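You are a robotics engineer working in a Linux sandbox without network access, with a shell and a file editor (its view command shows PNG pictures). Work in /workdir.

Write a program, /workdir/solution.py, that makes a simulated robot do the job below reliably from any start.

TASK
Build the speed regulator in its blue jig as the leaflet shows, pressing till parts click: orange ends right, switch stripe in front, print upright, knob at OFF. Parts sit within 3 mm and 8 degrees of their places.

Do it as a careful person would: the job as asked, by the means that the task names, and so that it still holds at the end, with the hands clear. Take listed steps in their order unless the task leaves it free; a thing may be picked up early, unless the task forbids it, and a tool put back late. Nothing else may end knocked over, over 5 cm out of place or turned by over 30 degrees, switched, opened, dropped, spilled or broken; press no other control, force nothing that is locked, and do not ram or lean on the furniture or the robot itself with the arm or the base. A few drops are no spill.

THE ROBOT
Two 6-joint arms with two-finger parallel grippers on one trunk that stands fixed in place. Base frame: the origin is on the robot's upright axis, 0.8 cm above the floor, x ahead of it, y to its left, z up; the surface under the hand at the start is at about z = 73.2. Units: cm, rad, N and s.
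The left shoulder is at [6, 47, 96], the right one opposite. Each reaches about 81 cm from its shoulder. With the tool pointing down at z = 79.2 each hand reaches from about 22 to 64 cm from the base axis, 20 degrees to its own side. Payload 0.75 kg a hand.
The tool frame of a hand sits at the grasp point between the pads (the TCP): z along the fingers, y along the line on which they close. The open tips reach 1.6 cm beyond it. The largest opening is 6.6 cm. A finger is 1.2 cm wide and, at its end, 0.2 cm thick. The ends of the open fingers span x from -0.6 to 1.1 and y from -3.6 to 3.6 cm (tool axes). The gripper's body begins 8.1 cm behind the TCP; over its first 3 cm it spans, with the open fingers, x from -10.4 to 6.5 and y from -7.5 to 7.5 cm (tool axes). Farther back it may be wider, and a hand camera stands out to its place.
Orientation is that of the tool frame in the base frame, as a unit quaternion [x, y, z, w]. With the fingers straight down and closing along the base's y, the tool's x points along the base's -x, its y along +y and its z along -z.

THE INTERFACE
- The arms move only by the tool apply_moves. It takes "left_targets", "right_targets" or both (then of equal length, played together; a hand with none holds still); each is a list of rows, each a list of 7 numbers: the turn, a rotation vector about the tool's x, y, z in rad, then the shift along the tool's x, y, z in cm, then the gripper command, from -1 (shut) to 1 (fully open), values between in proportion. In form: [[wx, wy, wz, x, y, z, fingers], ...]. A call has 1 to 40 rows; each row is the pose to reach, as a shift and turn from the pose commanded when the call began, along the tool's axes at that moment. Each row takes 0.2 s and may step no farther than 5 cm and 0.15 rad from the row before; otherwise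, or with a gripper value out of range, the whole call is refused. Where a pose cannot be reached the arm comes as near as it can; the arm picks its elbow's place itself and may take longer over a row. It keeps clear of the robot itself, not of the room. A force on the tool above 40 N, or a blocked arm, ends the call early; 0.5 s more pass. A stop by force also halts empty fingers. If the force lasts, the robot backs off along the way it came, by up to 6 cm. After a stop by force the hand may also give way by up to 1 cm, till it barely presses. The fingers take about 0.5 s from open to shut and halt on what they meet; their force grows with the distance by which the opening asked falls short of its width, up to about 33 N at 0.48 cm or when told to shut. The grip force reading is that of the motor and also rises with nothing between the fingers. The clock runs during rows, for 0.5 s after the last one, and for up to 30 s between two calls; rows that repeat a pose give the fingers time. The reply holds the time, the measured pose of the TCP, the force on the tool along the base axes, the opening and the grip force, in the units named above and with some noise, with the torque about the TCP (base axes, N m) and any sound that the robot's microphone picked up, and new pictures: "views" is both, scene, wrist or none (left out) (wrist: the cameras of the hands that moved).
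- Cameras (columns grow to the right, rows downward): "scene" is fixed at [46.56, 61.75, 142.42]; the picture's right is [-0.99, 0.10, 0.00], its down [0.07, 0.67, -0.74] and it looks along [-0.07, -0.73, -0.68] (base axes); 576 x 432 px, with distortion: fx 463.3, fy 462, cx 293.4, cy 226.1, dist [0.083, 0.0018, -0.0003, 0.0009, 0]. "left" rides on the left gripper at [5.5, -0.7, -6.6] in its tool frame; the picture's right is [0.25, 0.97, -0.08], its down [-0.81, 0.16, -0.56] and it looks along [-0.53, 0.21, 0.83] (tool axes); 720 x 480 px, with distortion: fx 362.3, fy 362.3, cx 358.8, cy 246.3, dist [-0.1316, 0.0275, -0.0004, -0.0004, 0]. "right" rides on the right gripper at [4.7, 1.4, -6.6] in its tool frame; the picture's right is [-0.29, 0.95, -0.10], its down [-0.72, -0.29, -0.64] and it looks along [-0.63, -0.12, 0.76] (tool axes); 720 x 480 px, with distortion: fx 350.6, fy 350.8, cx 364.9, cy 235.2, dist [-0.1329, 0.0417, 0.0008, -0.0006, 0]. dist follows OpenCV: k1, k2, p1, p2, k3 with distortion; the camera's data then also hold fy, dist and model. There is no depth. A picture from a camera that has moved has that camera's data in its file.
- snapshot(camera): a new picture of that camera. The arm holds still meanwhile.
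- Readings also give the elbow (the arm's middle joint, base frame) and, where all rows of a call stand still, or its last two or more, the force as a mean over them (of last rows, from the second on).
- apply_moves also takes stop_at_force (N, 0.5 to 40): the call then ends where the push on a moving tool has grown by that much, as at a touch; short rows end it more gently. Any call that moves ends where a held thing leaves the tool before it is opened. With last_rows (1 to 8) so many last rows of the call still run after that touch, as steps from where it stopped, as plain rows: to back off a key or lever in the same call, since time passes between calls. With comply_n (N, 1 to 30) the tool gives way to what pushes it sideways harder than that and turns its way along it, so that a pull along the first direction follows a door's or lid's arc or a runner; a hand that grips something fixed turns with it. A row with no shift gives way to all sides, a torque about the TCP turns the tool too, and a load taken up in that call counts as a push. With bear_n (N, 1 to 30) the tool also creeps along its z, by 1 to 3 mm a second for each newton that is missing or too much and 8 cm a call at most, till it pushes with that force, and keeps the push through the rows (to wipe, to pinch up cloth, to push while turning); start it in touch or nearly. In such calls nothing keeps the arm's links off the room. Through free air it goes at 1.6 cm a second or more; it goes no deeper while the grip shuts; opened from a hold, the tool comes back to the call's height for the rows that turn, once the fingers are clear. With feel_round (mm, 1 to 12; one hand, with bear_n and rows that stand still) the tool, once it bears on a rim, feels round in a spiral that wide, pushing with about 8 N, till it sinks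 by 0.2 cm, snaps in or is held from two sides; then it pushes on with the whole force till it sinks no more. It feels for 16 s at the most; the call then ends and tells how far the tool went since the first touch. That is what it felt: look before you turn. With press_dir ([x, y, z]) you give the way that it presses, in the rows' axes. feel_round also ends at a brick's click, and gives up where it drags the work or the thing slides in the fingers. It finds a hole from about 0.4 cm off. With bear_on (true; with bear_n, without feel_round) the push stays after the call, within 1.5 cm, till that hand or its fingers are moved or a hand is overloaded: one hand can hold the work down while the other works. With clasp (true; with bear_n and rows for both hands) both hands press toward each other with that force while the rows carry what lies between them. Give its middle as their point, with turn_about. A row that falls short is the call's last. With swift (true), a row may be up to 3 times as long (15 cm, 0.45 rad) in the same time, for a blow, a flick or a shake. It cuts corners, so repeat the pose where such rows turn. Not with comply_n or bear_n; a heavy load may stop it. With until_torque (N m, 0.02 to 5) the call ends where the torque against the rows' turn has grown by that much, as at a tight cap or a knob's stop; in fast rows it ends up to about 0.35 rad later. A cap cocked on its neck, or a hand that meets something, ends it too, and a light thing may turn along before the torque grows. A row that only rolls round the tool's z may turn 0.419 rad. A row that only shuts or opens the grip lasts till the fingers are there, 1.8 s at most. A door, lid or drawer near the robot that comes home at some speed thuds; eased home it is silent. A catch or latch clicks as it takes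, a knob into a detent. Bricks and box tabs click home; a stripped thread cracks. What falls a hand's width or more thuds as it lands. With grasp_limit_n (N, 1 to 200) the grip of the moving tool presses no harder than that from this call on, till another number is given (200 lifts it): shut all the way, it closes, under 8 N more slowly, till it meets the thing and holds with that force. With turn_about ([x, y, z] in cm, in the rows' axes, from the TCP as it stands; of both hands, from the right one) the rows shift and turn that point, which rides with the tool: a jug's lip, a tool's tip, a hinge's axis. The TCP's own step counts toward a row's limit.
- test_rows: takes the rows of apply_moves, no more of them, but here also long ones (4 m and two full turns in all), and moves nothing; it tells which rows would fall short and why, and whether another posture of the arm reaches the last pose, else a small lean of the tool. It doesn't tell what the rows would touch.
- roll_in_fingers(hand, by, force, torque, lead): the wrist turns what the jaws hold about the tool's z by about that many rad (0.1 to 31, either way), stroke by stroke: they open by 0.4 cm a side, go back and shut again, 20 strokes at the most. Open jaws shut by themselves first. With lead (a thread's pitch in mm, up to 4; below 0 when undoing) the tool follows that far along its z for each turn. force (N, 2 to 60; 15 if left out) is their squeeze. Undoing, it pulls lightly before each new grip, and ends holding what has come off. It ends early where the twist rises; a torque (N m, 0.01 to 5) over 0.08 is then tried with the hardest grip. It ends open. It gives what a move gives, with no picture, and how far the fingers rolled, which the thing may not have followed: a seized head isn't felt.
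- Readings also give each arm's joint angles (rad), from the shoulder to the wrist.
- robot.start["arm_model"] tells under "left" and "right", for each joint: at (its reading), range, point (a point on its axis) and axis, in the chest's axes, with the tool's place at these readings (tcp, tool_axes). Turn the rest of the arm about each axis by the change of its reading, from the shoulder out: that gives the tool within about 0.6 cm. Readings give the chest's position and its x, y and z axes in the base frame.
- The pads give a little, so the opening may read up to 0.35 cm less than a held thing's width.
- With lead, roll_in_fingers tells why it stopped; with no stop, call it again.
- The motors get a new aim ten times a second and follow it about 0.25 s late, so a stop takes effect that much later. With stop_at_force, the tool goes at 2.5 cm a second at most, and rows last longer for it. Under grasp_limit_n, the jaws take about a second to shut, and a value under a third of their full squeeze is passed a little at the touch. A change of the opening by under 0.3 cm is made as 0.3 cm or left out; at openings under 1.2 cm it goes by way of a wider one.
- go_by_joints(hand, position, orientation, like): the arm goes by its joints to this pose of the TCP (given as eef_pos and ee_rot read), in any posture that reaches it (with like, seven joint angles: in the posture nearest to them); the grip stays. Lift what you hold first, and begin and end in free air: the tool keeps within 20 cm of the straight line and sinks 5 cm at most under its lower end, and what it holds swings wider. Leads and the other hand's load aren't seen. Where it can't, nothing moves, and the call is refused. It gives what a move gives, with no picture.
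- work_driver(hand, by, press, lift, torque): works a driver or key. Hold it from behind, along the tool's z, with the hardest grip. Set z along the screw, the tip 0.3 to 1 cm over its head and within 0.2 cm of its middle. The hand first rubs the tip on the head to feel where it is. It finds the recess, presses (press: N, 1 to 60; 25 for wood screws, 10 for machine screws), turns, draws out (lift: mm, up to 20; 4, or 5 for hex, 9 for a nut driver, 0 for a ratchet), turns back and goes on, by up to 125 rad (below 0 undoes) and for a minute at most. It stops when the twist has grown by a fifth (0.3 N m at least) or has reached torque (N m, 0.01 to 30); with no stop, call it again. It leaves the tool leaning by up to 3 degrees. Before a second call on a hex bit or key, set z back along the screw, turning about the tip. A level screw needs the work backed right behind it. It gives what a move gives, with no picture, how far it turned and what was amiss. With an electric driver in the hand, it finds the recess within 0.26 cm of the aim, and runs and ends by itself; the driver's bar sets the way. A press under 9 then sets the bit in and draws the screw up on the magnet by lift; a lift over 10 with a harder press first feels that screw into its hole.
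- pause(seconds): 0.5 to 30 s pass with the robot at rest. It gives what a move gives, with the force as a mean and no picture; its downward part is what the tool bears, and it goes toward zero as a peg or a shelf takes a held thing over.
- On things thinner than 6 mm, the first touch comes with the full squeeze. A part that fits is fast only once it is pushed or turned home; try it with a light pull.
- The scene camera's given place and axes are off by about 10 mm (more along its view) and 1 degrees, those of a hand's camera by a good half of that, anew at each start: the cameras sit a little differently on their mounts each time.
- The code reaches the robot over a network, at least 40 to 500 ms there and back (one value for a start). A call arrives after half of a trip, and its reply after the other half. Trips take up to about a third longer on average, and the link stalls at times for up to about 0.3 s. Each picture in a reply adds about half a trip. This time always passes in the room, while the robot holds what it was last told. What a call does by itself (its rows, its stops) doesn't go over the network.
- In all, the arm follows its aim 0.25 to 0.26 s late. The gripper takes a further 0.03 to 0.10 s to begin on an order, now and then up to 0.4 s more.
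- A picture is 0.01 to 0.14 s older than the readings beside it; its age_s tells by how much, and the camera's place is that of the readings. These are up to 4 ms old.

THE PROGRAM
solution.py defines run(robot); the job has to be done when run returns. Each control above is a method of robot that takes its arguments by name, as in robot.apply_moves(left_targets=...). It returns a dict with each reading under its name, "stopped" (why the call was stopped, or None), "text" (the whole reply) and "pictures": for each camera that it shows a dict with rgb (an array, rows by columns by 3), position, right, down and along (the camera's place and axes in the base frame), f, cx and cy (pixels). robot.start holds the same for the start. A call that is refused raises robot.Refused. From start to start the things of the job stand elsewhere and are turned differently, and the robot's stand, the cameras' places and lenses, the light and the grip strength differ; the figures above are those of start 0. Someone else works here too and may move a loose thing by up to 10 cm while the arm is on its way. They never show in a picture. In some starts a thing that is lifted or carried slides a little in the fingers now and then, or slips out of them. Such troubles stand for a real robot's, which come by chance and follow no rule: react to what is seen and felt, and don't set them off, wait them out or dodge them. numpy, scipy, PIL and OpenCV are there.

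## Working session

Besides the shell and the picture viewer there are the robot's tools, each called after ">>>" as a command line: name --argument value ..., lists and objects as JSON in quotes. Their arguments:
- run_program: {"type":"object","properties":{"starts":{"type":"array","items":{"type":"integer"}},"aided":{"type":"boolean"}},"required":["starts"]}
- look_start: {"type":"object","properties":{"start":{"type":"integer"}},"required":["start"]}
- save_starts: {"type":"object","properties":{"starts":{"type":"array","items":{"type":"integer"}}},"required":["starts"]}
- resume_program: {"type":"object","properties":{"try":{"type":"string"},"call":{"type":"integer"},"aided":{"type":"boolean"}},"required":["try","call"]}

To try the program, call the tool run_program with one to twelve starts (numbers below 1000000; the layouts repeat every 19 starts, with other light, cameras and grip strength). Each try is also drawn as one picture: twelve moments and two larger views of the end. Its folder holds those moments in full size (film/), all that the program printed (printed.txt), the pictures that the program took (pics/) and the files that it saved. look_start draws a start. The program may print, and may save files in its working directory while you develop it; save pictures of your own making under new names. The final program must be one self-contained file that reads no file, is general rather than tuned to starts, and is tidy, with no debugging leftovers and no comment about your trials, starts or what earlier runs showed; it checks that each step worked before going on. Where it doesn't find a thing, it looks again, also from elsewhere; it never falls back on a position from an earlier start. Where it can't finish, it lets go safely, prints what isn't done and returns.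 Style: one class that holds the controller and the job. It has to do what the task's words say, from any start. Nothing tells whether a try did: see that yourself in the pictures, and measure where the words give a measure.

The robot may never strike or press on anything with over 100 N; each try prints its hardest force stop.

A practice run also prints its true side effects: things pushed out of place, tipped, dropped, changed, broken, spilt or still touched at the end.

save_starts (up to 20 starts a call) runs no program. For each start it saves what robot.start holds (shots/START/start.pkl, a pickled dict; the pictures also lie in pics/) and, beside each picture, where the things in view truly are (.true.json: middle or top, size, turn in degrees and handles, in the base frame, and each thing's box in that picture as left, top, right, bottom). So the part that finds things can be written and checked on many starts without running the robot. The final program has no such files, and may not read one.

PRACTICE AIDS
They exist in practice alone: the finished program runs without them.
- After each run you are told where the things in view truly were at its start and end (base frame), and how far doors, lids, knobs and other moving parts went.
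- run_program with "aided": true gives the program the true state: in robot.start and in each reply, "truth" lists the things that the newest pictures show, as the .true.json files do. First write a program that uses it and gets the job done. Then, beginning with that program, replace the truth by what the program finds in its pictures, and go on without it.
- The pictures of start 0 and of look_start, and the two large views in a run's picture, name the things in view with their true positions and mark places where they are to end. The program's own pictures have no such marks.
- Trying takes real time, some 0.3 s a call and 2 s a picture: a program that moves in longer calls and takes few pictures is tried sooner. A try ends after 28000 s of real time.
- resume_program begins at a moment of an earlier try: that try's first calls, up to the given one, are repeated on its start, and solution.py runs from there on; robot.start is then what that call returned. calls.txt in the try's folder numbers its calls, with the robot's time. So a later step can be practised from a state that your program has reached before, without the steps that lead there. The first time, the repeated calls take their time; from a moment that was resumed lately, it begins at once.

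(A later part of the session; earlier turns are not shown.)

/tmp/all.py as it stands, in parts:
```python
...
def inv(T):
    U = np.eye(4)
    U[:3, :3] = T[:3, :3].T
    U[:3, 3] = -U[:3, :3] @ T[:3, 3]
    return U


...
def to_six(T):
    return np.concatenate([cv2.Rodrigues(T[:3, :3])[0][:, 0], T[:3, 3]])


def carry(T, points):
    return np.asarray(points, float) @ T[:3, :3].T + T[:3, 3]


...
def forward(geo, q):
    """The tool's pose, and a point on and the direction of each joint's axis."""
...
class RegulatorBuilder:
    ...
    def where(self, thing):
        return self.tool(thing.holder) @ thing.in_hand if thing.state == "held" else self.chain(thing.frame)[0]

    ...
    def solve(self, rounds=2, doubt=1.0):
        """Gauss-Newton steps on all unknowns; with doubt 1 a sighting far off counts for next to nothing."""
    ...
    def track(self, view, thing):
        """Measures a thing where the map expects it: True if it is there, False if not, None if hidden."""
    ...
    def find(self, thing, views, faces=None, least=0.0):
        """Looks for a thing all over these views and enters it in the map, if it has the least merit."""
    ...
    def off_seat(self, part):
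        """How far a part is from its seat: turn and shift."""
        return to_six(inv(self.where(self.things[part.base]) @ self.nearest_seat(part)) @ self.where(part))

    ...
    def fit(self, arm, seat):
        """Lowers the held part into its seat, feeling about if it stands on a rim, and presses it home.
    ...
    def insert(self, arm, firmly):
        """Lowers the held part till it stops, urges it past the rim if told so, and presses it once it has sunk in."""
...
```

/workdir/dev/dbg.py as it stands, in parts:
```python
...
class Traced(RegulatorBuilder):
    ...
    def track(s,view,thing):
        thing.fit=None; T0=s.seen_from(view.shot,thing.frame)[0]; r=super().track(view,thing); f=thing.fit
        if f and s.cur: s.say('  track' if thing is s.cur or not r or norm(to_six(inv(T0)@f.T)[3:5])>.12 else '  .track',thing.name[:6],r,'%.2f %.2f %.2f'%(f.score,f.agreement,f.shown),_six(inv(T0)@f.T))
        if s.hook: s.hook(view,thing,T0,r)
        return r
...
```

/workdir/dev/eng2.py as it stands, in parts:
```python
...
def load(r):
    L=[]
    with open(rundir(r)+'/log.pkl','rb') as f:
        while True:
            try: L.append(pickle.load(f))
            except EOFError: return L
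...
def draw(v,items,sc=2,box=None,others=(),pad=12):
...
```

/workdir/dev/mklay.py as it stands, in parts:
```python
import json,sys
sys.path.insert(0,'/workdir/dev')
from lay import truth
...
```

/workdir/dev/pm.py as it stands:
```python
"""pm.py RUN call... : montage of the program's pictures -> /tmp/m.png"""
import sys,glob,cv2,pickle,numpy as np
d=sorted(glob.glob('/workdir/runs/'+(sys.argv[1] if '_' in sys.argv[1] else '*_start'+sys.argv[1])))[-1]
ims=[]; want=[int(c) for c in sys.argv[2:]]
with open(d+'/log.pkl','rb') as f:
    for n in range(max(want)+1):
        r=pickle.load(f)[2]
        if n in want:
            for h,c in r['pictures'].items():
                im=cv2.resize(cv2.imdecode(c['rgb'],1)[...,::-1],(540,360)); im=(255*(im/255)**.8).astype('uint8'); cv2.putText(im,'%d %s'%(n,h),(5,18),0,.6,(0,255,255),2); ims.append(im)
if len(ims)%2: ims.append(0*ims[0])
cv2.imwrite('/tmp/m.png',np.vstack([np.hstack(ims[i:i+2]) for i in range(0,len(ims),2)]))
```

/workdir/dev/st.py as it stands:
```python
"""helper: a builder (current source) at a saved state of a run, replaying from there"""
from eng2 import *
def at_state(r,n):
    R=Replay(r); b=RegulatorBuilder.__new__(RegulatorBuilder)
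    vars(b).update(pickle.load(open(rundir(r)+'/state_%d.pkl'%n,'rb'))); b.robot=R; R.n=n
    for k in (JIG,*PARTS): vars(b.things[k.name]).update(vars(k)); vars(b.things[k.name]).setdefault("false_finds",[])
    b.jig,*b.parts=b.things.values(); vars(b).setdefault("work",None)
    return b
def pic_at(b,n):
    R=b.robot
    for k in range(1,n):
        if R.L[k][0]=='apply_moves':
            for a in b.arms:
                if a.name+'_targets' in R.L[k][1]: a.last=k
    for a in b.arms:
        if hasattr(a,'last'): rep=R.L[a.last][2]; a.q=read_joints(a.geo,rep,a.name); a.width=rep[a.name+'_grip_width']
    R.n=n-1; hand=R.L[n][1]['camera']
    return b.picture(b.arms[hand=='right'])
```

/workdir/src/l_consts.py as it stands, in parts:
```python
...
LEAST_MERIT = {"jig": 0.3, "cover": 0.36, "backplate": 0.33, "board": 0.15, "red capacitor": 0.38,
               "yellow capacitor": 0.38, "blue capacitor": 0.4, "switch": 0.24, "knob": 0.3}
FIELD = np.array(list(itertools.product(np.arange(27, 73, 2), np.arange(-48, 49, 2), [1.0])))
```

View /tmp/m.png

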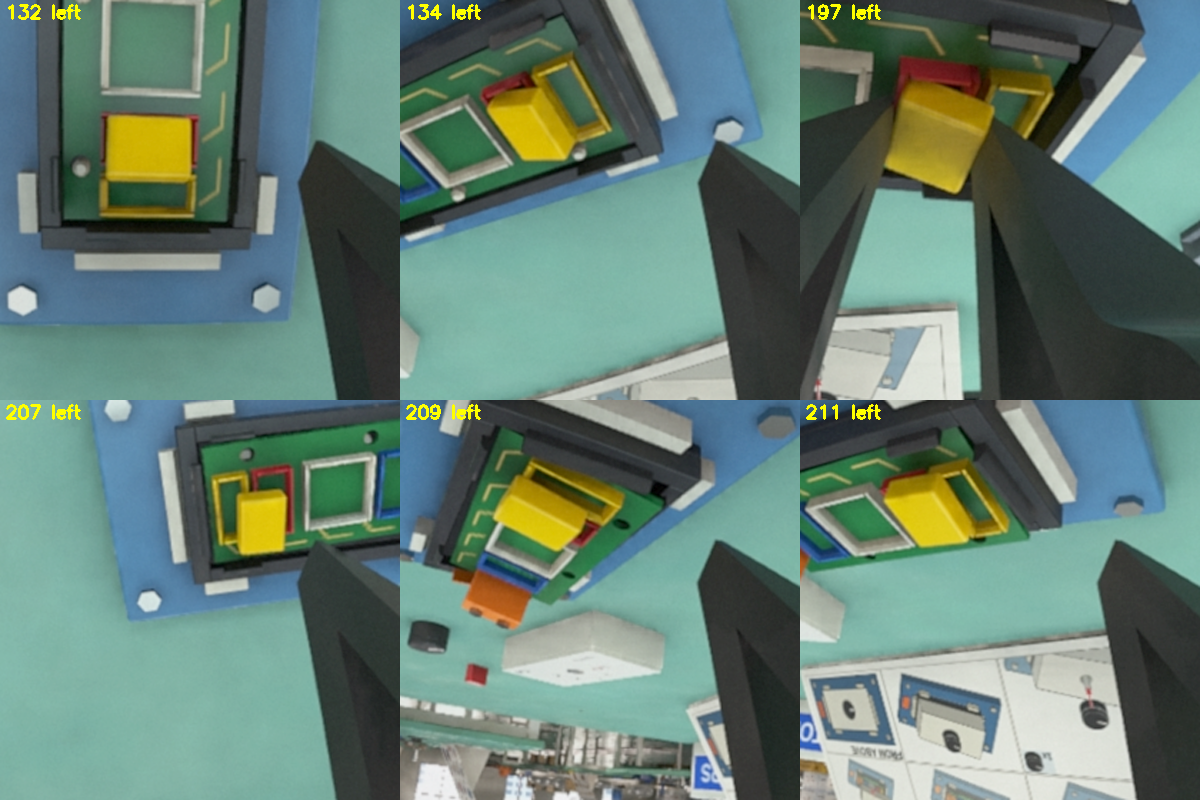

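```bash
cd /workdir/dev && export OMP_NUM_THREADS=1 OPENBLAS_NUM_THREADS=1 && ls ../runs/027_start239/state_* | tr '\n' ' ' | sed 's/..\/runs\/027_start239\/state_//g' && python3 pm.py 027_start239 171 175 && cat > /tmp/a.py <<'E'
import sys; sys.path.insert(0,'/workdir/dev')
from st import *
for n in (203,205,209,211,213,215,219,221,229,247):
    b=at_state('027_start239',201); v=pic_at(b,n); bo=b.things['board']; y=b.things['yellow capacitor']
    for t in (b.jig,b.parts[0]): b.track(v,t)
    r=b.track(v,bo); f=bo.fit; b.solve()
    t0=time.time(); r2=b.find(bo,[v]); g=bo.fit; t0=time.time()-t0
    r3=b.find(y,[v])
    print(n,r,'%.2f %.2f'%(f.score,f.agreement),r2,g and '%.2f %.2f'%(g.score,g.agreement),b.off_seat(bo),'%.1fs'%t0,r3,y.fit and '%.2f %.2f'%(y.fit.score,y.fit.agreement),y.fit and carry(y.fit.W,(0,0,.75)))
E
python3 /tmp/a.py
```

```text
108.pkl 122.pkl 124.pkl 134.pkl 146.pkl 155.pkl 159.pkl 169.pkl 171.pkl 175.pkl 179.pkl 189.pkl 201.pkl 207.pkl 211.pkl 22.pkl 58.pkl 86.pkl 203 None 0.26 0.42 True 0.51 0.46 [ 0.189  0.012  0.031 -0.063  0.097  0.515] 1.3s True 0.75 0.59 [52.015  6.345 78.047]
205 True 0.41 0.48 True 0.48 0.50 [ 0.145  0.053  0.045 -0.127 -0.107  0.808] 1.2s True 0.76 0.74 [51.378  6.656 78.996]
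209 False 0.11 0.25 False 0.03 -0.31 [-0.001  0.001  0.009  0.058  0.01  -0.02 ] 0.8s False 0.52 0.57 [51.616  8.647 78.9  ]
211 None 0.21 0.38 False 0.05 -0.01 [-0.001  0.001  0.009  0.058  0.01  -0.02 ] 0.7s False 0.49 0.55 [51.834  6.054 77.599]
213 None 0.26 0.42 True 0.52 0.46 [ 0.189  0.011  0.031 -0.045  0.108  0.485] 1.1s False 0.71 0.59 [51.928  6.441 78.2  ]
215 True 0.38 0.48 True 0.46 0.49 [ 0.136  0.042  0.04  -0.09  -0.063  0.744] 1.3s True 0.61 0.78 [51.846  6.331 78.204]
219 True 0.36 0.41 True 0.45 0.41 [ 0.15   0.091  0.073 -0.077 -0.233  0.908] 1.6s True 0.67 0.78 [51.311  6.27  78.745]
221 True 0.35 0.42 True 0.51 0.45 [ 0.175  0.014  0.019 -0.055  0.151  0.479] 1.1s False 0.70 0.54 [52.281  6.504 77.91 ]
229 None 0.34 0.37 True 0.45 0.41 [0.161 0.026 0.036 0.014 0.15  0.422] 1.6s True 0.68 0.72 [51.86   6.19  78.066]
247 True 0.38 0.40 True 0.45 0.42 [0.169 0.043 0.036 0.003 0.105 0.489] 1.2s False 0.49 0.77 [51.66   6.182 78.451]
```

View /tmp/m.png

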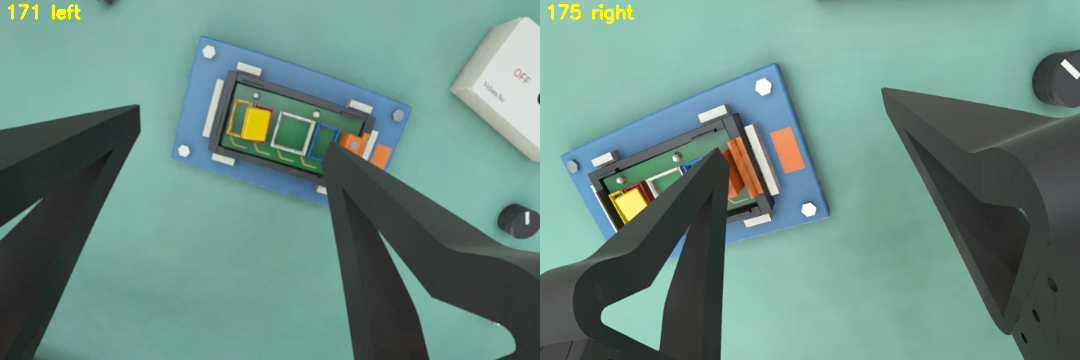

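```bash
cd /workdir/dev && export OMP_NUM_THREADS=1 OPENBLAS_NUM_THREADS=1 && awk '$1>=169 && $1<=179' ../runs/027_start239/trace.txt | cut -c1-150; cat > /tmp/a.py <<'E'
import sys; sys.path.insert(0,'/workdir/dev')
from st import *
L=load('027_start239')
for n in range(168,175):
    r=L[n][2]
    print(n,L[n][0],{k:(len(v) if k!='camera' else v) for k,v in L[n][1].items()},r.get('left_eef_pos'),r.get('left_joint angles'),r.get('stopped'),r.get('time_s'),[ (p['position'],p.get('age_s')) for p in r['pictures'].values()])
print(L[170][2]['text'][:600])
E
python3 /tmp/a.py
```

```text
169   .track jig True 0.64 0.40 0.42 [.1 .0 -.0][.00 -.01 -.01]
169   .track backpl True 0.67 0.50 0.33 [.1 -.0 .3][-.01 -.02 -.04]
169   .track board True 0.81 0.50 0.77 [-.0 -.1 1.3][-.03 -.03 .01]
169   track yellow True 0.77 0.58 0.97 [-.5 .6 -.1][.01 -.03 .02]
169  find yellow False 0.42 
169   marks False [.0 -1.0 .0 .0] 
169  EXAMINED at[52.55 5.82 2.52] up[-.92 .04 -.38] z[.08 -.92] yaw -83 TRUE[52.9 5.5 2.6] yaw -89.0 tilt 113
169 NO PLAN yellow capacitor at[52.55 5.82 2.52] up[-.92 .04 -.38] z[.08 -.92] yaw -83
169 PLAN yellow capacitor at[52.55 5.82 2.52] up[-.92 .04 -.38] z[.08 -.92] yaw -83 left cost 52.5 w 1.5 lean 18 stop [40 27] up[-1.00 .00 -.00]
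171   track jig None 0.02 -0.00 0.47 [-.0 .0 .0][-.03 .04 .00]
171   track backpl None 0.10 0.28 0.31 [.2 .2 -.8][-.09 .07 .00]
171   track board False 0.02 -0.02 0.76 [-.1 .0 .1][-.05 -.01 -.05]
171   track yellow None 0.01 0.45 1.00 [-.0 .0 .0][.00 .01 -.00]
171   marks False [.0 .0 .0 .0] 
171  find yellow True 0.52 at[53.11 -4.12 .76] up[.00 .00 1.00] z[.00 -.00] yaw 88
175   .track jig True 0.86 0.55 0.46 [-.1 .1 .0][-.01 .00 -.02]
175   .track backpl True 0.72 0.73 0.28 [.0 -.1 .4][-.07 -.03 -.02]
175   .track board True 0.55 0.50 0.38 [-.5 .2 1.3][-.06 -.01 -.04]
175   track yellow False 0.24 -13.36 0.97 [.0 -.0 1.1][-.22 .37 -.06]
175  find yellow False 0.29 
175  EXAMINED lost TRUE[52.9 5.5 2.6] yaw -89.0 tilt 113
179   .track jig True 0.68 0.41 0.43 [.0 -.0 .0][.02 -.00 .00]
179   .track backpl True 0.77 0.41 0.32 [-.0 .0 .2][.01 -.01 -.05]
179   .track board True 0.60 0.38 0.97 [-.1 .0 1.2][.00 .00 -.01]
179   marks False [-1.0 .0 .0 .0] turned
179  find yellow True 0.43 at[52.60 5.79 2.43] up[-.93 .05 -.37] z[.09 -.92] yaw -81
168 apply_moves {'left_targets': 16} [50.82, 6.55, 82.35] [0.723, 0.881, 0.0, 0.983, 0.04, 1.04, 0.037] None 413.9 []
169 snapshot {'camera': 'left'} None None None None [(array([45.32,  9.88, 87.73]), 0.024)]
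170 apply_moves {'left_targets': 26} [52.55, 4.85, 87.68] [0.831, 1.173, 0.0, 0.251, -0.304, 1.567, -2.285] None 424.3 []
171 snapshot {'camera': 'left'} None None None None [(array([55.07,  5.43, 95.61]), 0.048)]
172 apply_moves {'left_targets': 30} [30.23, 41.13, 98.62] [0.197, -0.344, 0.0, 2.175, 0.052, 1.29, 0.195] None 433.8 []
173 apply_moves {'right_targets': 40} [30.23, 41.14, 98.62] [0.197, -0.344, 0.0, 2.175, 0.052, 1.29, 0.195] None 442.5 []
174 apply_moves {'right_targets': 8} [30.23, 41.14, 98.62] [0.197, -0.344, 0.0, 2.175, 0.052, 1.29, 0.195] None 444.9 []
time_s: 424.3
left_eef_pos: [52.55, 4.85, 87.68]
left_ee_rot: [0.986, 0.024, 0.162, -0.044]
left_force: [-2.4, 2.9, 0.5]
left_mean force: [-2.46, 2.86, 1.19]
left_wrist_torque: [-0.1, -0.07, -0.04]
left_grip_width: 6.58
left_grasp_force: 0.1
left_joint angles: [0.831, 1.173, 0.0, 0.251, -0.304, 1.567, -2.285]
left_elbow: [26.19, 24.9, 102.08]
right_eef_pos: [30.71, -42.74, 98.81]
right_ee_rot: [-0.003, 0.999, -0.03, 0.017]
right_force: [2.7, 0.9, 0.8]
right_mean force: [3.53, 1.11, -0.1]
right_wrist_torque: [0.03, -0.08, 0.03]
right_grip_width: 6.6
right_grasp_force: 0.0
right_joint angles: [0
```

```bash
cd /workdir/dev && export OMP_NUM_THREADS=1 OPENBLAS_NUM_THREADS=1 && cat > /tmp/a.py <<'E'
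import sys; sys.path.insert(0,'/workdir/dev')
from st import *
b=at_state('027_start239',169); v=pic_at(b,171); a=b.arms[0]
print(v.shot.q,a.q,to_six(inv(forward(a.geo,v.shot.q)[0])@forward(a.geo,a.q)[0]))
print(b.x[a.offsets],b.x[a.sag],v.shot.torques)
im=draw(v,[(t.form,inv(v.camera)@b.where(t)) for t in (b.jig,b.parts[0],b.parts[-1],b.parts[-2])],1.5,box=(0,0,720,480))
cv2.imwrite('/tmp/m.png',im)
L=b.robot.L
print([ (k,x) for k,x in L[171][2]['pictures']['left'].items() if k!='rgb'])
print(np.array(L[170][1]['left_targets']))
E
python3 /tmp/a.py; tail -8 eng2.py
```

```text
[ 0.831  1.199  0.197 -0.305  1.593 -2.291] [ 0.831  1.173  0.25  -0.303  1.568 -2.284] [-0.001 -0.002  0.    -0.016 -0.032 -0.014]
[ 0.013  0.015 -0.008 -0.046  0.031  0.016] [ 0.    -0.     0.001 -0.002 -0.005  0.   ] [-0.     9.313  3.463  0.165  0.07   0.005]
[('position', array([55.07,  5.43, 95.61])), ('right', array([ 0.264, -0.964,  0.019])), ('down', array([-0.918, -0.245,  0.31 ])), ('along', array([-0.294, -0.1  , -0.951])), ('f', 356.5), ('cx', 345.8), ('cy', 237.1), ('fy', 356.9), ('dist', array([-0.165,  0.044,  0.   , -0.   ,  0.   ])), ('model', 'radial'), ('age_s', 0.048)]
[[ 0.     0.     0.    -0.    -0.    -0.     1.   ]
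 [ 0.     0.     0.    -0.    -0.    -0.     1.   ]
 [-0.017  0.005  0.127 -0.134 -0.205 -0.159  1.   ]
 [-0.029  0.011  0.246 -0.284 -0.229 -0.327  1.   ]
 [-0.041  0.019  0.364 -0.433 -0.253 -0.496  1.   ]
 [-0.053  0.028  0.481 -0.582 -0.277 -0.664  1.   ]
 [-0.064  0.038  0.597 -0.731 -0.301 -0.833  1.   ]
 [-0.075  0.05   0.713 -0.88  -0.325 -1.002  1.   ]
 [-0.085  0.063  0.828 -1.029 -0.348 -1.17   1.   ]
 [-0.095  0.077  0.942 -1.177 -0.372 -1.339  1.   ]
 [-0.104  0.093  1.055 -1.325 -0.396 -1.508  1.   ]
 [-0.112  0.111  1.167 -1.473 -0.42  -1.676  1.   ]
 [-0.119  0.13   1.279 -1.62  -0.444 -1.845  1.   ]
 [-0.125  0.15   1.39  -1.767 -0.468 -2.013  1.   ]
 [-0.129  0.172  1.5   -1.914 -0.491 -2.182  1.   ]
 [-0.133  0.195  1.609 -2.06  -0.515 -2.35   1.   ]
 [-0.134  0.22   1.716 -2.206 -0.539 -2.519  1.   ]
 [-0.134  0.246  1.823 -2.351 -0.563 -2.688  1.   ]
 [-0.133  0.274  1.929 -2.496 -0.586 -2.856  1.   ]
 [-0.129  0.303  2.034 -2.64  -0.61  -3.025  1.   ]
 [-0.123  0.333  2.138 -2.783 -0.633 -3.194  1.   ]
 [-0.114  0.365  2.24  -2.925 -0.657 -3.362  1.   ]
 [-0.103  0.398  2.341 -3.238 -0.693 -3.451  1.   ]
 [-0.09   0.431  2.441 -3.185 -0.701 -3.701  1.   ]
 [-0.09   0.431  2.441 -3.185 -0.701 -3.701  1.   ]
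 [-0.09   0.431  2.441 -3.185 -0.701 -3.701  1.   ]]
            A=np.linalg.inv(J.T@(w[:,None]*J)+o.prior); Bm=K.T@(w[:,None]*J)
            H+=K.T@(w[:,None]*K)-Bm@A@Bm.T; g+=K.T@(w*err)-Bm@A@(J.T@(w*err)+o.prior@to_six(inv(o.anchor)@f.T))
        d=-np.linalg.solve(H,g)
        for k,x in zip(free,d): par[k]=float(par[k]+x)
    sd=np.sqrt(np.diag(np.linalg.inv(H)))
    if verbose:
        print(' '.join('%s=%.3f(%.3f)'%(k,par[k],s) for k,s in zip(free,sd))); print('scores',np.round([o.fit.score for o in obs],2))
    return par
```

View /tmp/m.png

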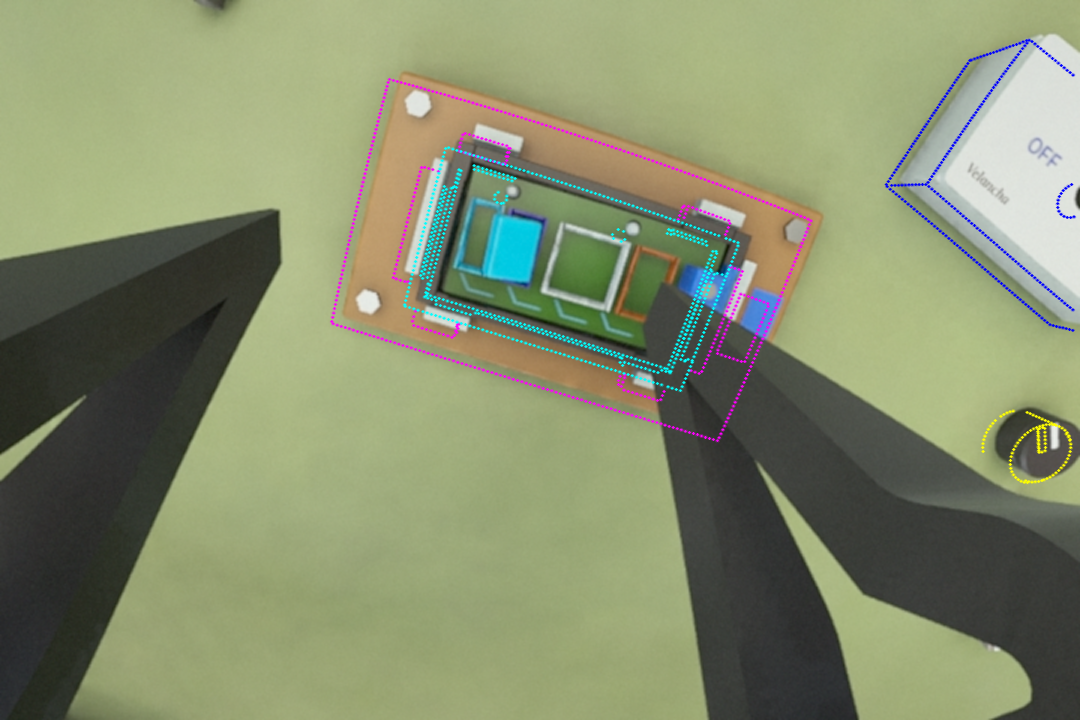

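```bash
cd /workdir; ls; wc -l src/*.py; cat build.sh; cat src/a_geom.py src/b_solid.py src/c_parts.py
```

```text
build.sh
dev
pics
runs
shots
solution.py
src
start0
   76 src/a_geom.py
   59 src/b_solid.py
  144 src/c_parts.py
  269 src/d_vision.py
   99 src/e_arm.py
  233 src/f_find.py
   82 src/g_plan.py
   19 src/l_consts.py
   26 src/m_class.py
   78 src/n_map.py
  173 src/o_move.py
  268 src/p_see.py
  120 src/q_plan.py
  248 src/r_job.py
    2 src/z_run.py
 1896 total
#!/bin/bash
# build.sh [dev-file ...]: concatenates src and the given dev pieces into solution.py
cd /workdir; cat src/*.py > solution.py
for f in "$@"; do cat dev/$f.py >> solution.py; done
python3 -m py_compile solution.py && wc -l solution.py; rm -rf __pycache__
import itertools
from types import SimpleNamespace as Record

import cv2
import numpy as np
from scipy.spatial.transform import Rotation

# ---------------------------------------------------------------- poses (4 x 4, cm)

UP = np.array([0.0, 0.0, 1.0])


def pose(turn=(0, 0, 0), shift=(0, 0, 0)):
    T = np.eye(4)
    T[:3, :3] = cv2.Rodrigues(np.array(turn, float))[0]
    T[:3, 3] = shift
    return T


def slide(x=0.0, y=0.0, z=0.0):
    return pose(shift=(x, y, z))


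def spin(x=0.0, y=0.0, z=0.0):
    return pose(turn=(x, y, z))


def inv(T):
    U = np.eye(4)
    U[:3, :3] = T[:3, :3].T
    U[:3, 3] = -U[:3, :3] @ T[:3, 3]
    return U


def to_pose(six):
    return pose(six[:3], six[3:6])


def to_six(T):
    return np.concatenate([cv2.Rodrigues(T[:3, :3])[0][:, 0], T[:3, 3]])


def carry(T, points):
    return np.asarray(points, float) @ T[:3, :3].T + T[:3, 3]


def norm(v):
    return np.sqrt(np.sum(np.square(v), axis=-1))


def unit(v):
    return v / np.maximum(norm(v), 1e-12)[..., None]


def yaw_of(T):
    return np.arctan2(T[1, 0] - T[0, 1], T[0, 0] + T[1, 1])


def tilt_of(T):
    return np.arccos(np.clip(T[2, 2], -1, 1))


def adjoint(T):
    """Maps a small motion in the frame T to the same motion in T's parent frame."""
    A = np.zeros((6, 6))
    A[:3, :3] = A[3:, 3:] = T[:3, :3]
    x, y, z = T[:3, 3]
    A[3:, :3] = np.array([[0, -z, y], [z, 0, -x], [-y, x, 0]]) @ T[:3, :3]
    return A


def certainty(turn, shift):
    """Information matrix of a pose known to these standard deviations (rad, cm)."""
    return np.diag(np.concatenate([np.ones(3) * turn, np.ones(3) * shift]) ** -2.0)


# ---------------------------------------------------------------- solids

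def loft(rings, colour, rounding=0.0, lines="all"):
    """Convex solid through rings of corners; lines tells which edges to look for: all, rim or none."""
    rings = np.array(rings, float)
    m, n = rings.shape[:2]
    corners = rings.reshape(-1, 3)
    faces = [list(range(n)), list(range((m - 1) * n, m * n))]
    edges = []
    for j, i in itertools.product(range(m), range(n)):
        a, b = j * n + i, j * n + (i + 1) % n
        edges.append((a, b, 2 + a - n if j else 0, 2 + a if j < m - 1 else 1))
        if j < m - 1:
            faces.append([a, b, b + n, a + n])
            edges.append((b, b + n, 2 + a, 2 + b))
    planes = []
    for face in faces:
        p = corners[face]
        normal = unit(np.cross(p, np.roll(p, -1, 0)).sum(0))
        normal *= np.sign(normal @ (p.mean(0) - corners.mean(0)))
        planes.append([*normal, normal @ p.mean(0)])
    return Record(corners=corners, edges=np.array(edges), planes=np.array(planes),
                  colour=colour, rounding=rounding, lines=lines)


def ring(x, y, half_x, half_y, z):
    return [(x + i * half_x, y + j * half_y, z) for i, j in ((-1, -1), (1, -1), (1, 1), (-1, 1))]


def block(x, y, half_x, half_y, low, high, colour, bevel=(0, 0, 0), **style):
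    """A box; bevel cuts (x, y) off its top on the side that the sign names, down to that depth."""
    cut_x, cut_y, depth = bevel
    rings = [ring(x, y, half_x, half_y, low), ring(x, y, half_x, half_y, high - depth)]
    if depth:
        rings.append(ring(x - cut_x / 2, y - cut_y / 2, half_x - abs(cut_x) / 2, half_y - abs(cut_y) / 2, high))
    return loft(rings, colour, **style)


def drum(x, y, profile, colour, sides=24, **style):
    a = np.arange(sides) * 2 * np.pi / sides
    return loft([np.stack([x + r * np.cos(a), y + r * np.sin(a), 0 * a + z], 1) for r, z in profile],
                colour, **style)


def shape(solids):
    """Joins solids into one rigid shape with common corner, face and edge tables."""
    corner_at = np.cumsum([0] + [len(s.corners) for s in solids])
    face_at = np.cumsum([0] + [len(s.planes) for s in solids])
    lined = [k for k, s in enumerate(solids) if s.lines != "none"]
    return Record(
        solids=solids, corner_at=corner_at, face_at=face_at,
        corners=np.vstack([s.corners for s in solids]),
        planes=np.vstack([s.planes for s in solids]),
        colours=np.vstack([np.tile(s.colour, (len(s.planes), 1)) for s in solids]).astype(float),
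        edges=np.vstack([solids[k].edges + np.repeat([corner_at[k], face_at[k]], 2) for k in lined]),
        creases=np.concatenate([np.full(len(solids[k].edges), solids[k].lines == "all") for k in lined]),
        rounding=np.concatenate([np.full(len(solids[k].edges), solids[k].rounding) for k in lined]))


# ---------------------------------------------------------------- the jig, the parts and the hand
# A part's frame: x toward the orange end, y toward the far side, z up from its foot.

TABLE, DARK, WHITE, GREY = (113, 157, 146), (66, 70, 74), (212, 213, 215), (128, 139, 146)
ORANGE, YELLOW, RED, BLUE = (215, 125, 68), (219, 196, 72), (188, 84, 88), (66, 110, 181)
JIG_BLUE, GREEN, BRASS, STEEL = (80, 127, 178), (68, 116, 82), (152, 137, 76), (172, 190, 182)
IVORY, BLACK = (248, 249, 238), (45, 45, 45)
SIDES = (-1, 1)
ALONG, ACROSS = np.eye(3)[:2]
RACK_HEIGHT = 1.2                       # a flat part may lie on a rack
TIP = np.array([0.32, 0.0, 1.6])        # middle of the fingers' ends in the tool frame


def mark(x, y, half_x, half_y, z, colour, lines="none"):
    return block(x, y, half_x, half_y, z, z + 0.02, colour, lines=lines)


def finger_section(side, opening, z):
    k = (TIP[2] - z) / 4
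    front, back = 0.82 + 0.8 * k, -0.187 - 1.422 * k
    inner, outer = side * (opening / 2 + 0.01 + 0.389 * k), side * (opening / 2 + 0.17 + 1.747 * k)
    return [(front, inner, z), (front, outer, z), (back, outer, z), (back, inner, z)]


def fingers(opening):
    blades = [loft([finger_section(s, opening, z) for z in (-6, TIP[2])], BLACK, lines="rim") for s in SIDES]
    roots = [block(0, s * (opening / 2 + 3.6), 1.8, 1.9, -7, -3, BLACK, lines="none") for s in SIDES]
    return shape(blades + roots)


def jig_solids():
    solids = [block(0, 0, 8, 4.6, 0, 1, JIG_BLUE, rounding=0.2), mark(7, 0, 0.6, 1.2, 1, ORANGE, "all")]
    for i in SIDES:
        solids.append(block(5.555 * i, 0, 0.305, 2, 1, 1.7, WHITE, (-0.15 * i, 0, 0.23)))
        for j in SIDES:
            solids.append(block(4 * i, 3.155 * j, 0.8, 0.305, 1, 1.7, WHITE, (0, -0.15 * j, 0.23)))
            solids.append(drum(7.1 * i, 3.6 * j, [(0.45, 1), (0.45, 1.25)], STEEL, 6, lines="none"))
    return solids


def backplate_solids():
    solids = [block(0, 0, 5.2, 2.8, 0, 0.55, DARK, lines="rim"), mark(5.05, 0, 0.13, 1.6, 1.02, ORANGE, "all")]
    for i in SIDES:
        solids.append(block(4.89 * i, 0, 0.31, 2.8, 0.55, 1.02, DARK))
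        solids.append(block(0, 2.54 * i, 4.58, 0.26, 0.55, 1.02, DARK))
        solids.append(block(4.72 * i, 0, 0.143, 1.6, 1.02, 1.55, ORANGE if i > 0 else DARK, (0.135 * i, 0, 0.27)))
        solids += [block(3.41 * i, 2.375 * j, 0.7, 0.097, 1.02, 1.55, DARK, (0, 0.12 * j, 0.27)) for j in SIDES]
    return solids + [drum(x, 1.73, [(0.195, 0.55), (0.195, 1.14), (0.1, 1.26)], WHITE, 12, lines="rim")
                     for x in (-3, 1.2)]


def board_solids():
    solids = [block(0, 0, 4.45, 2.15, 0, 0.2, GREEN), block(3.8, 0, 0.5, 1.1, 0.2, 1.79, ORANGE, rounding=0.08)]
    solids += [drum(x, 1.725, [(0.26, 0.2), (0.26, 0.202)], DARK, 12) for x in (-3, 1.2)]
    for i in SIDES:
        solids.append(drum(3.8, 0.55 * i, [(0.3, 1.79), (0.3, 1.9)], STEEL, 6, lines="none"))
        for x, half, colour in ((-3.7, 0.39, YELLOW), (-2.3, 0.49, RED), (0, 1.04, WHITE), (2.2, 0.59, BLUE)):
            solids.append(block(x + i * (half + 0.085), 0, 0.085, 1.21, 0.2, 0.6, colour, (-0.075 * i, 0, 0.145)))
            solids.append(block(x, 1.125 * i, half, 0.085, 0.2, 0.6, colour, (0, -0.075 * i, 0.145)))
    return solids


def capacitor_solids(half, height, colour, ink):
    return [block(0, 0, half, 1, 0, height, colour, rounding=0.07), mark(0, 0, 0.6 * half, 0.42, height, ink)]


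def switch_solids():
    return [block(0, 0, 1, 1, 0, 1.62, GREY, rounding=0.13), mark(0, -0.775, 0.7, 0.19, 1.62, WHITE, "all"),
            drum(0, 0, [(0.5, 1.62), (0.5, 2.19)], BRASS, 16),
            drum(0, 0, [(0.295, 2.19), (0.295, 3.9), (0.21, 4)], STEEL, 16, lines="rim")]


def cover_solids():
    ink = (190, 190, 185)
    digits = [mark(x, y, 0.2, 0.28, 2.38, ink) for x, y in ((-1.5, 1.5), (0, 2.13), (1.5, 1.5), (2.13, 0))]
    words = [mark(-2.55, 0, 0.7, 0.22, 2.38, (212, 185, 180)), mark(-3.6, -1.95, 1.07, 0.17, 2.38, ink),
             mark(3.8, -1.95, 0.75, 0.28, 2.38, ink)]
    return [block(0, 0, 5.2, 2.8, 0, 2.38, IVORY), drum(0, 0, [(0.6, 2.38), (0.6, 2.385)], DARK, 20), *digits, *words]


def knob_solids():
    return [drum(0, 0, [(1.4, 0), (1.4, 1.6), (1.3, 1.7)], DARK, 48), mark(-0.785, 0, 0.595, 0.148, 1.7, WHITE, "all")]


def rack(length):
    """The rack for a flat part of this length, with room for either lying a little off the other."""
    posts = [block(i * (length / 2 + 1.1), 0, 1, 2, 0, RACK_HEIGHT - 0.05, GREY) for i in SIDES]
    return shape([block(0, 0, length / 2, 1.3, 0, 0.4, GREY), *posts])


def grip(axis, width, height, floor, x=0.0, cost=0.0):
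    """A way to hold a part: the closing line, the middle of the hold and the lowest place for a finger."""
    return Record(axis=axis, width=width, middle=np.array([x, 0.0, height]), floor=floor, cost=cost)


def kind(name, solids, turns=2, sides=(), rolls=(), either_way=False, clicks=True, **fitting):
    """A kind of thing; turns tells in how many headings its outline is the same.

    It may topple onto sides, each with its span of headings. After rolls (quarter turns about its x)
    it looks much the same but for the print on its top.
    A part goes on the thing named base, with its foot at seat. Coming from above it meets the guides
    when it is entry above that. Fingertips, parted by straddle, press it home at the height push."""
    form = shape(solids)
    size = np.ptp(solids[0].corners, axis=0)
    small = size.max() < 4
    return Record(name=name, form=form, turns=turns, either_way=either_way, clicks=clicks, size=size, small=small,
                  height=form.corners[:, 2].max(), radius=norm(form.corners[:, :2]).max(), racked=not clicks,
                  faces=[(np.eye(4), 2 * np.pi / (turns if small else 1)), *sides],
                  rolls=[slide(z=size[2] / 2) @ spin(x=k * np.pi / 2) @ slide(z=size[2 - k % 2] / 2 - size[2])
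                         for k in rolls], **fitting)


def capacitor(name, half, height, x, colour, ink):
    return kind(name + " capacitor", capacitor_solids(half, height, colour, ink), either_way=True,
                sides=[(spin(y=np.pi / 2), np.pi), (spin(x=np.pi / 2), np.pi)], rolls=(0, 2, 1, 3),
                base="board", seat=slide(x, 0, 0.2), entry=0.4, push=height, straddle=0,
                grips=[grip(ACROSS, 2.0, 0.65 * height, 0.58), grip(ALONG, 2 * half, height - 0.3, height - 0.8),
                       grip(UP, height, height / 2, 0)])


# The leaflet leans back from its foot line, which is its x axis.
LEAFLET = shape([loft([ring(0, 9.7, 21, 9.7, 0), ring(0, 13.6, 21, 0.3, 26.5)], WHITE, lines="rim")])
JIG = kind("jig", jig_solids(), base=None)
PARTS = [
    kind("backplate", backplate_solids(), clicks=False, base="jig", seat=slide(z=1), entry=0.7, push=0.55, straddle=0,
         grips=[*(grip(ACROSS, 5.6, 0.6, 0.2, x, cost=abs(x) / 2) for x in (0, -1.7, 1.7, -3.6, 3.6)),
                *(grip(ALONG, 0.62, 0.85, 0.52, 4.89 * i, cost=3) for i in SIDES)]),
    kind("board", board_solids(), clicks=False, base="backplate", seat=slide(z=0.68), entry=0.87, push=0.2, straddle=0,
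         grips=[grip(ACROSS, 2.2, 1.1, 0.6, 3.8), grip(ALONG, 1.0, 1.3, 0.8, 3.8, cost=0.5),
                *(grip(ACROSS, 2.42, 0.45, 0.22, x, cost=3 - x / 4) for x in (0, -2.3, -3.7))]),
    capacitor("yellow", 0.35, 1.5, -3.7, YELLOW, (185, 165, 62)),
    capacitor("red", 0.45, 1.7, -2.3, RED, (203, 128, 130)),
    capacitor("blue", 0.55, 1.9, 2.2, BLUE, (112, 142, 196)),
    kind("switch", switch_solids(), turns=4, sides=[(spin(y=np.pi / 2), 2 * np.pi), (spin(y=1.85), 2 * np.pi)],
         base="board", seat=slide(z=0.2), entry=0.4, push=1.64, straddle=1.3,
         grips=[grip(ACROSS, 2.0, 1.05, 0.6), grip(ALONG, 2.0, 1.05, 0.6)]),
    kind("cover", cover_solids(), base="backplate", seat=slide(z=1.02), entry=0.55, push=2.4, straddle=2,
         grips=[grip(ACROSS, 5.6, 1.4, 0.7, x, abs(x) / 2) for x in (0, -2, 2, -3.6, 3.6)]),
    kind("knob", knob_solids(), turns=36, sides=[(spin(y=np.pi / 2), np.pi)], rolls=(0, 2),
         base="switch", seat=slide(z=2.8), entry=1.2, push=1.72, straddle=1.3,
         grips=[*(grip(spin(z=k * np.pi / 12)[:3, 0], 2.8, 0.95, 0.35) for k in range(12)), grip(UP, 1.7, 0.85, 0)]),
]
```

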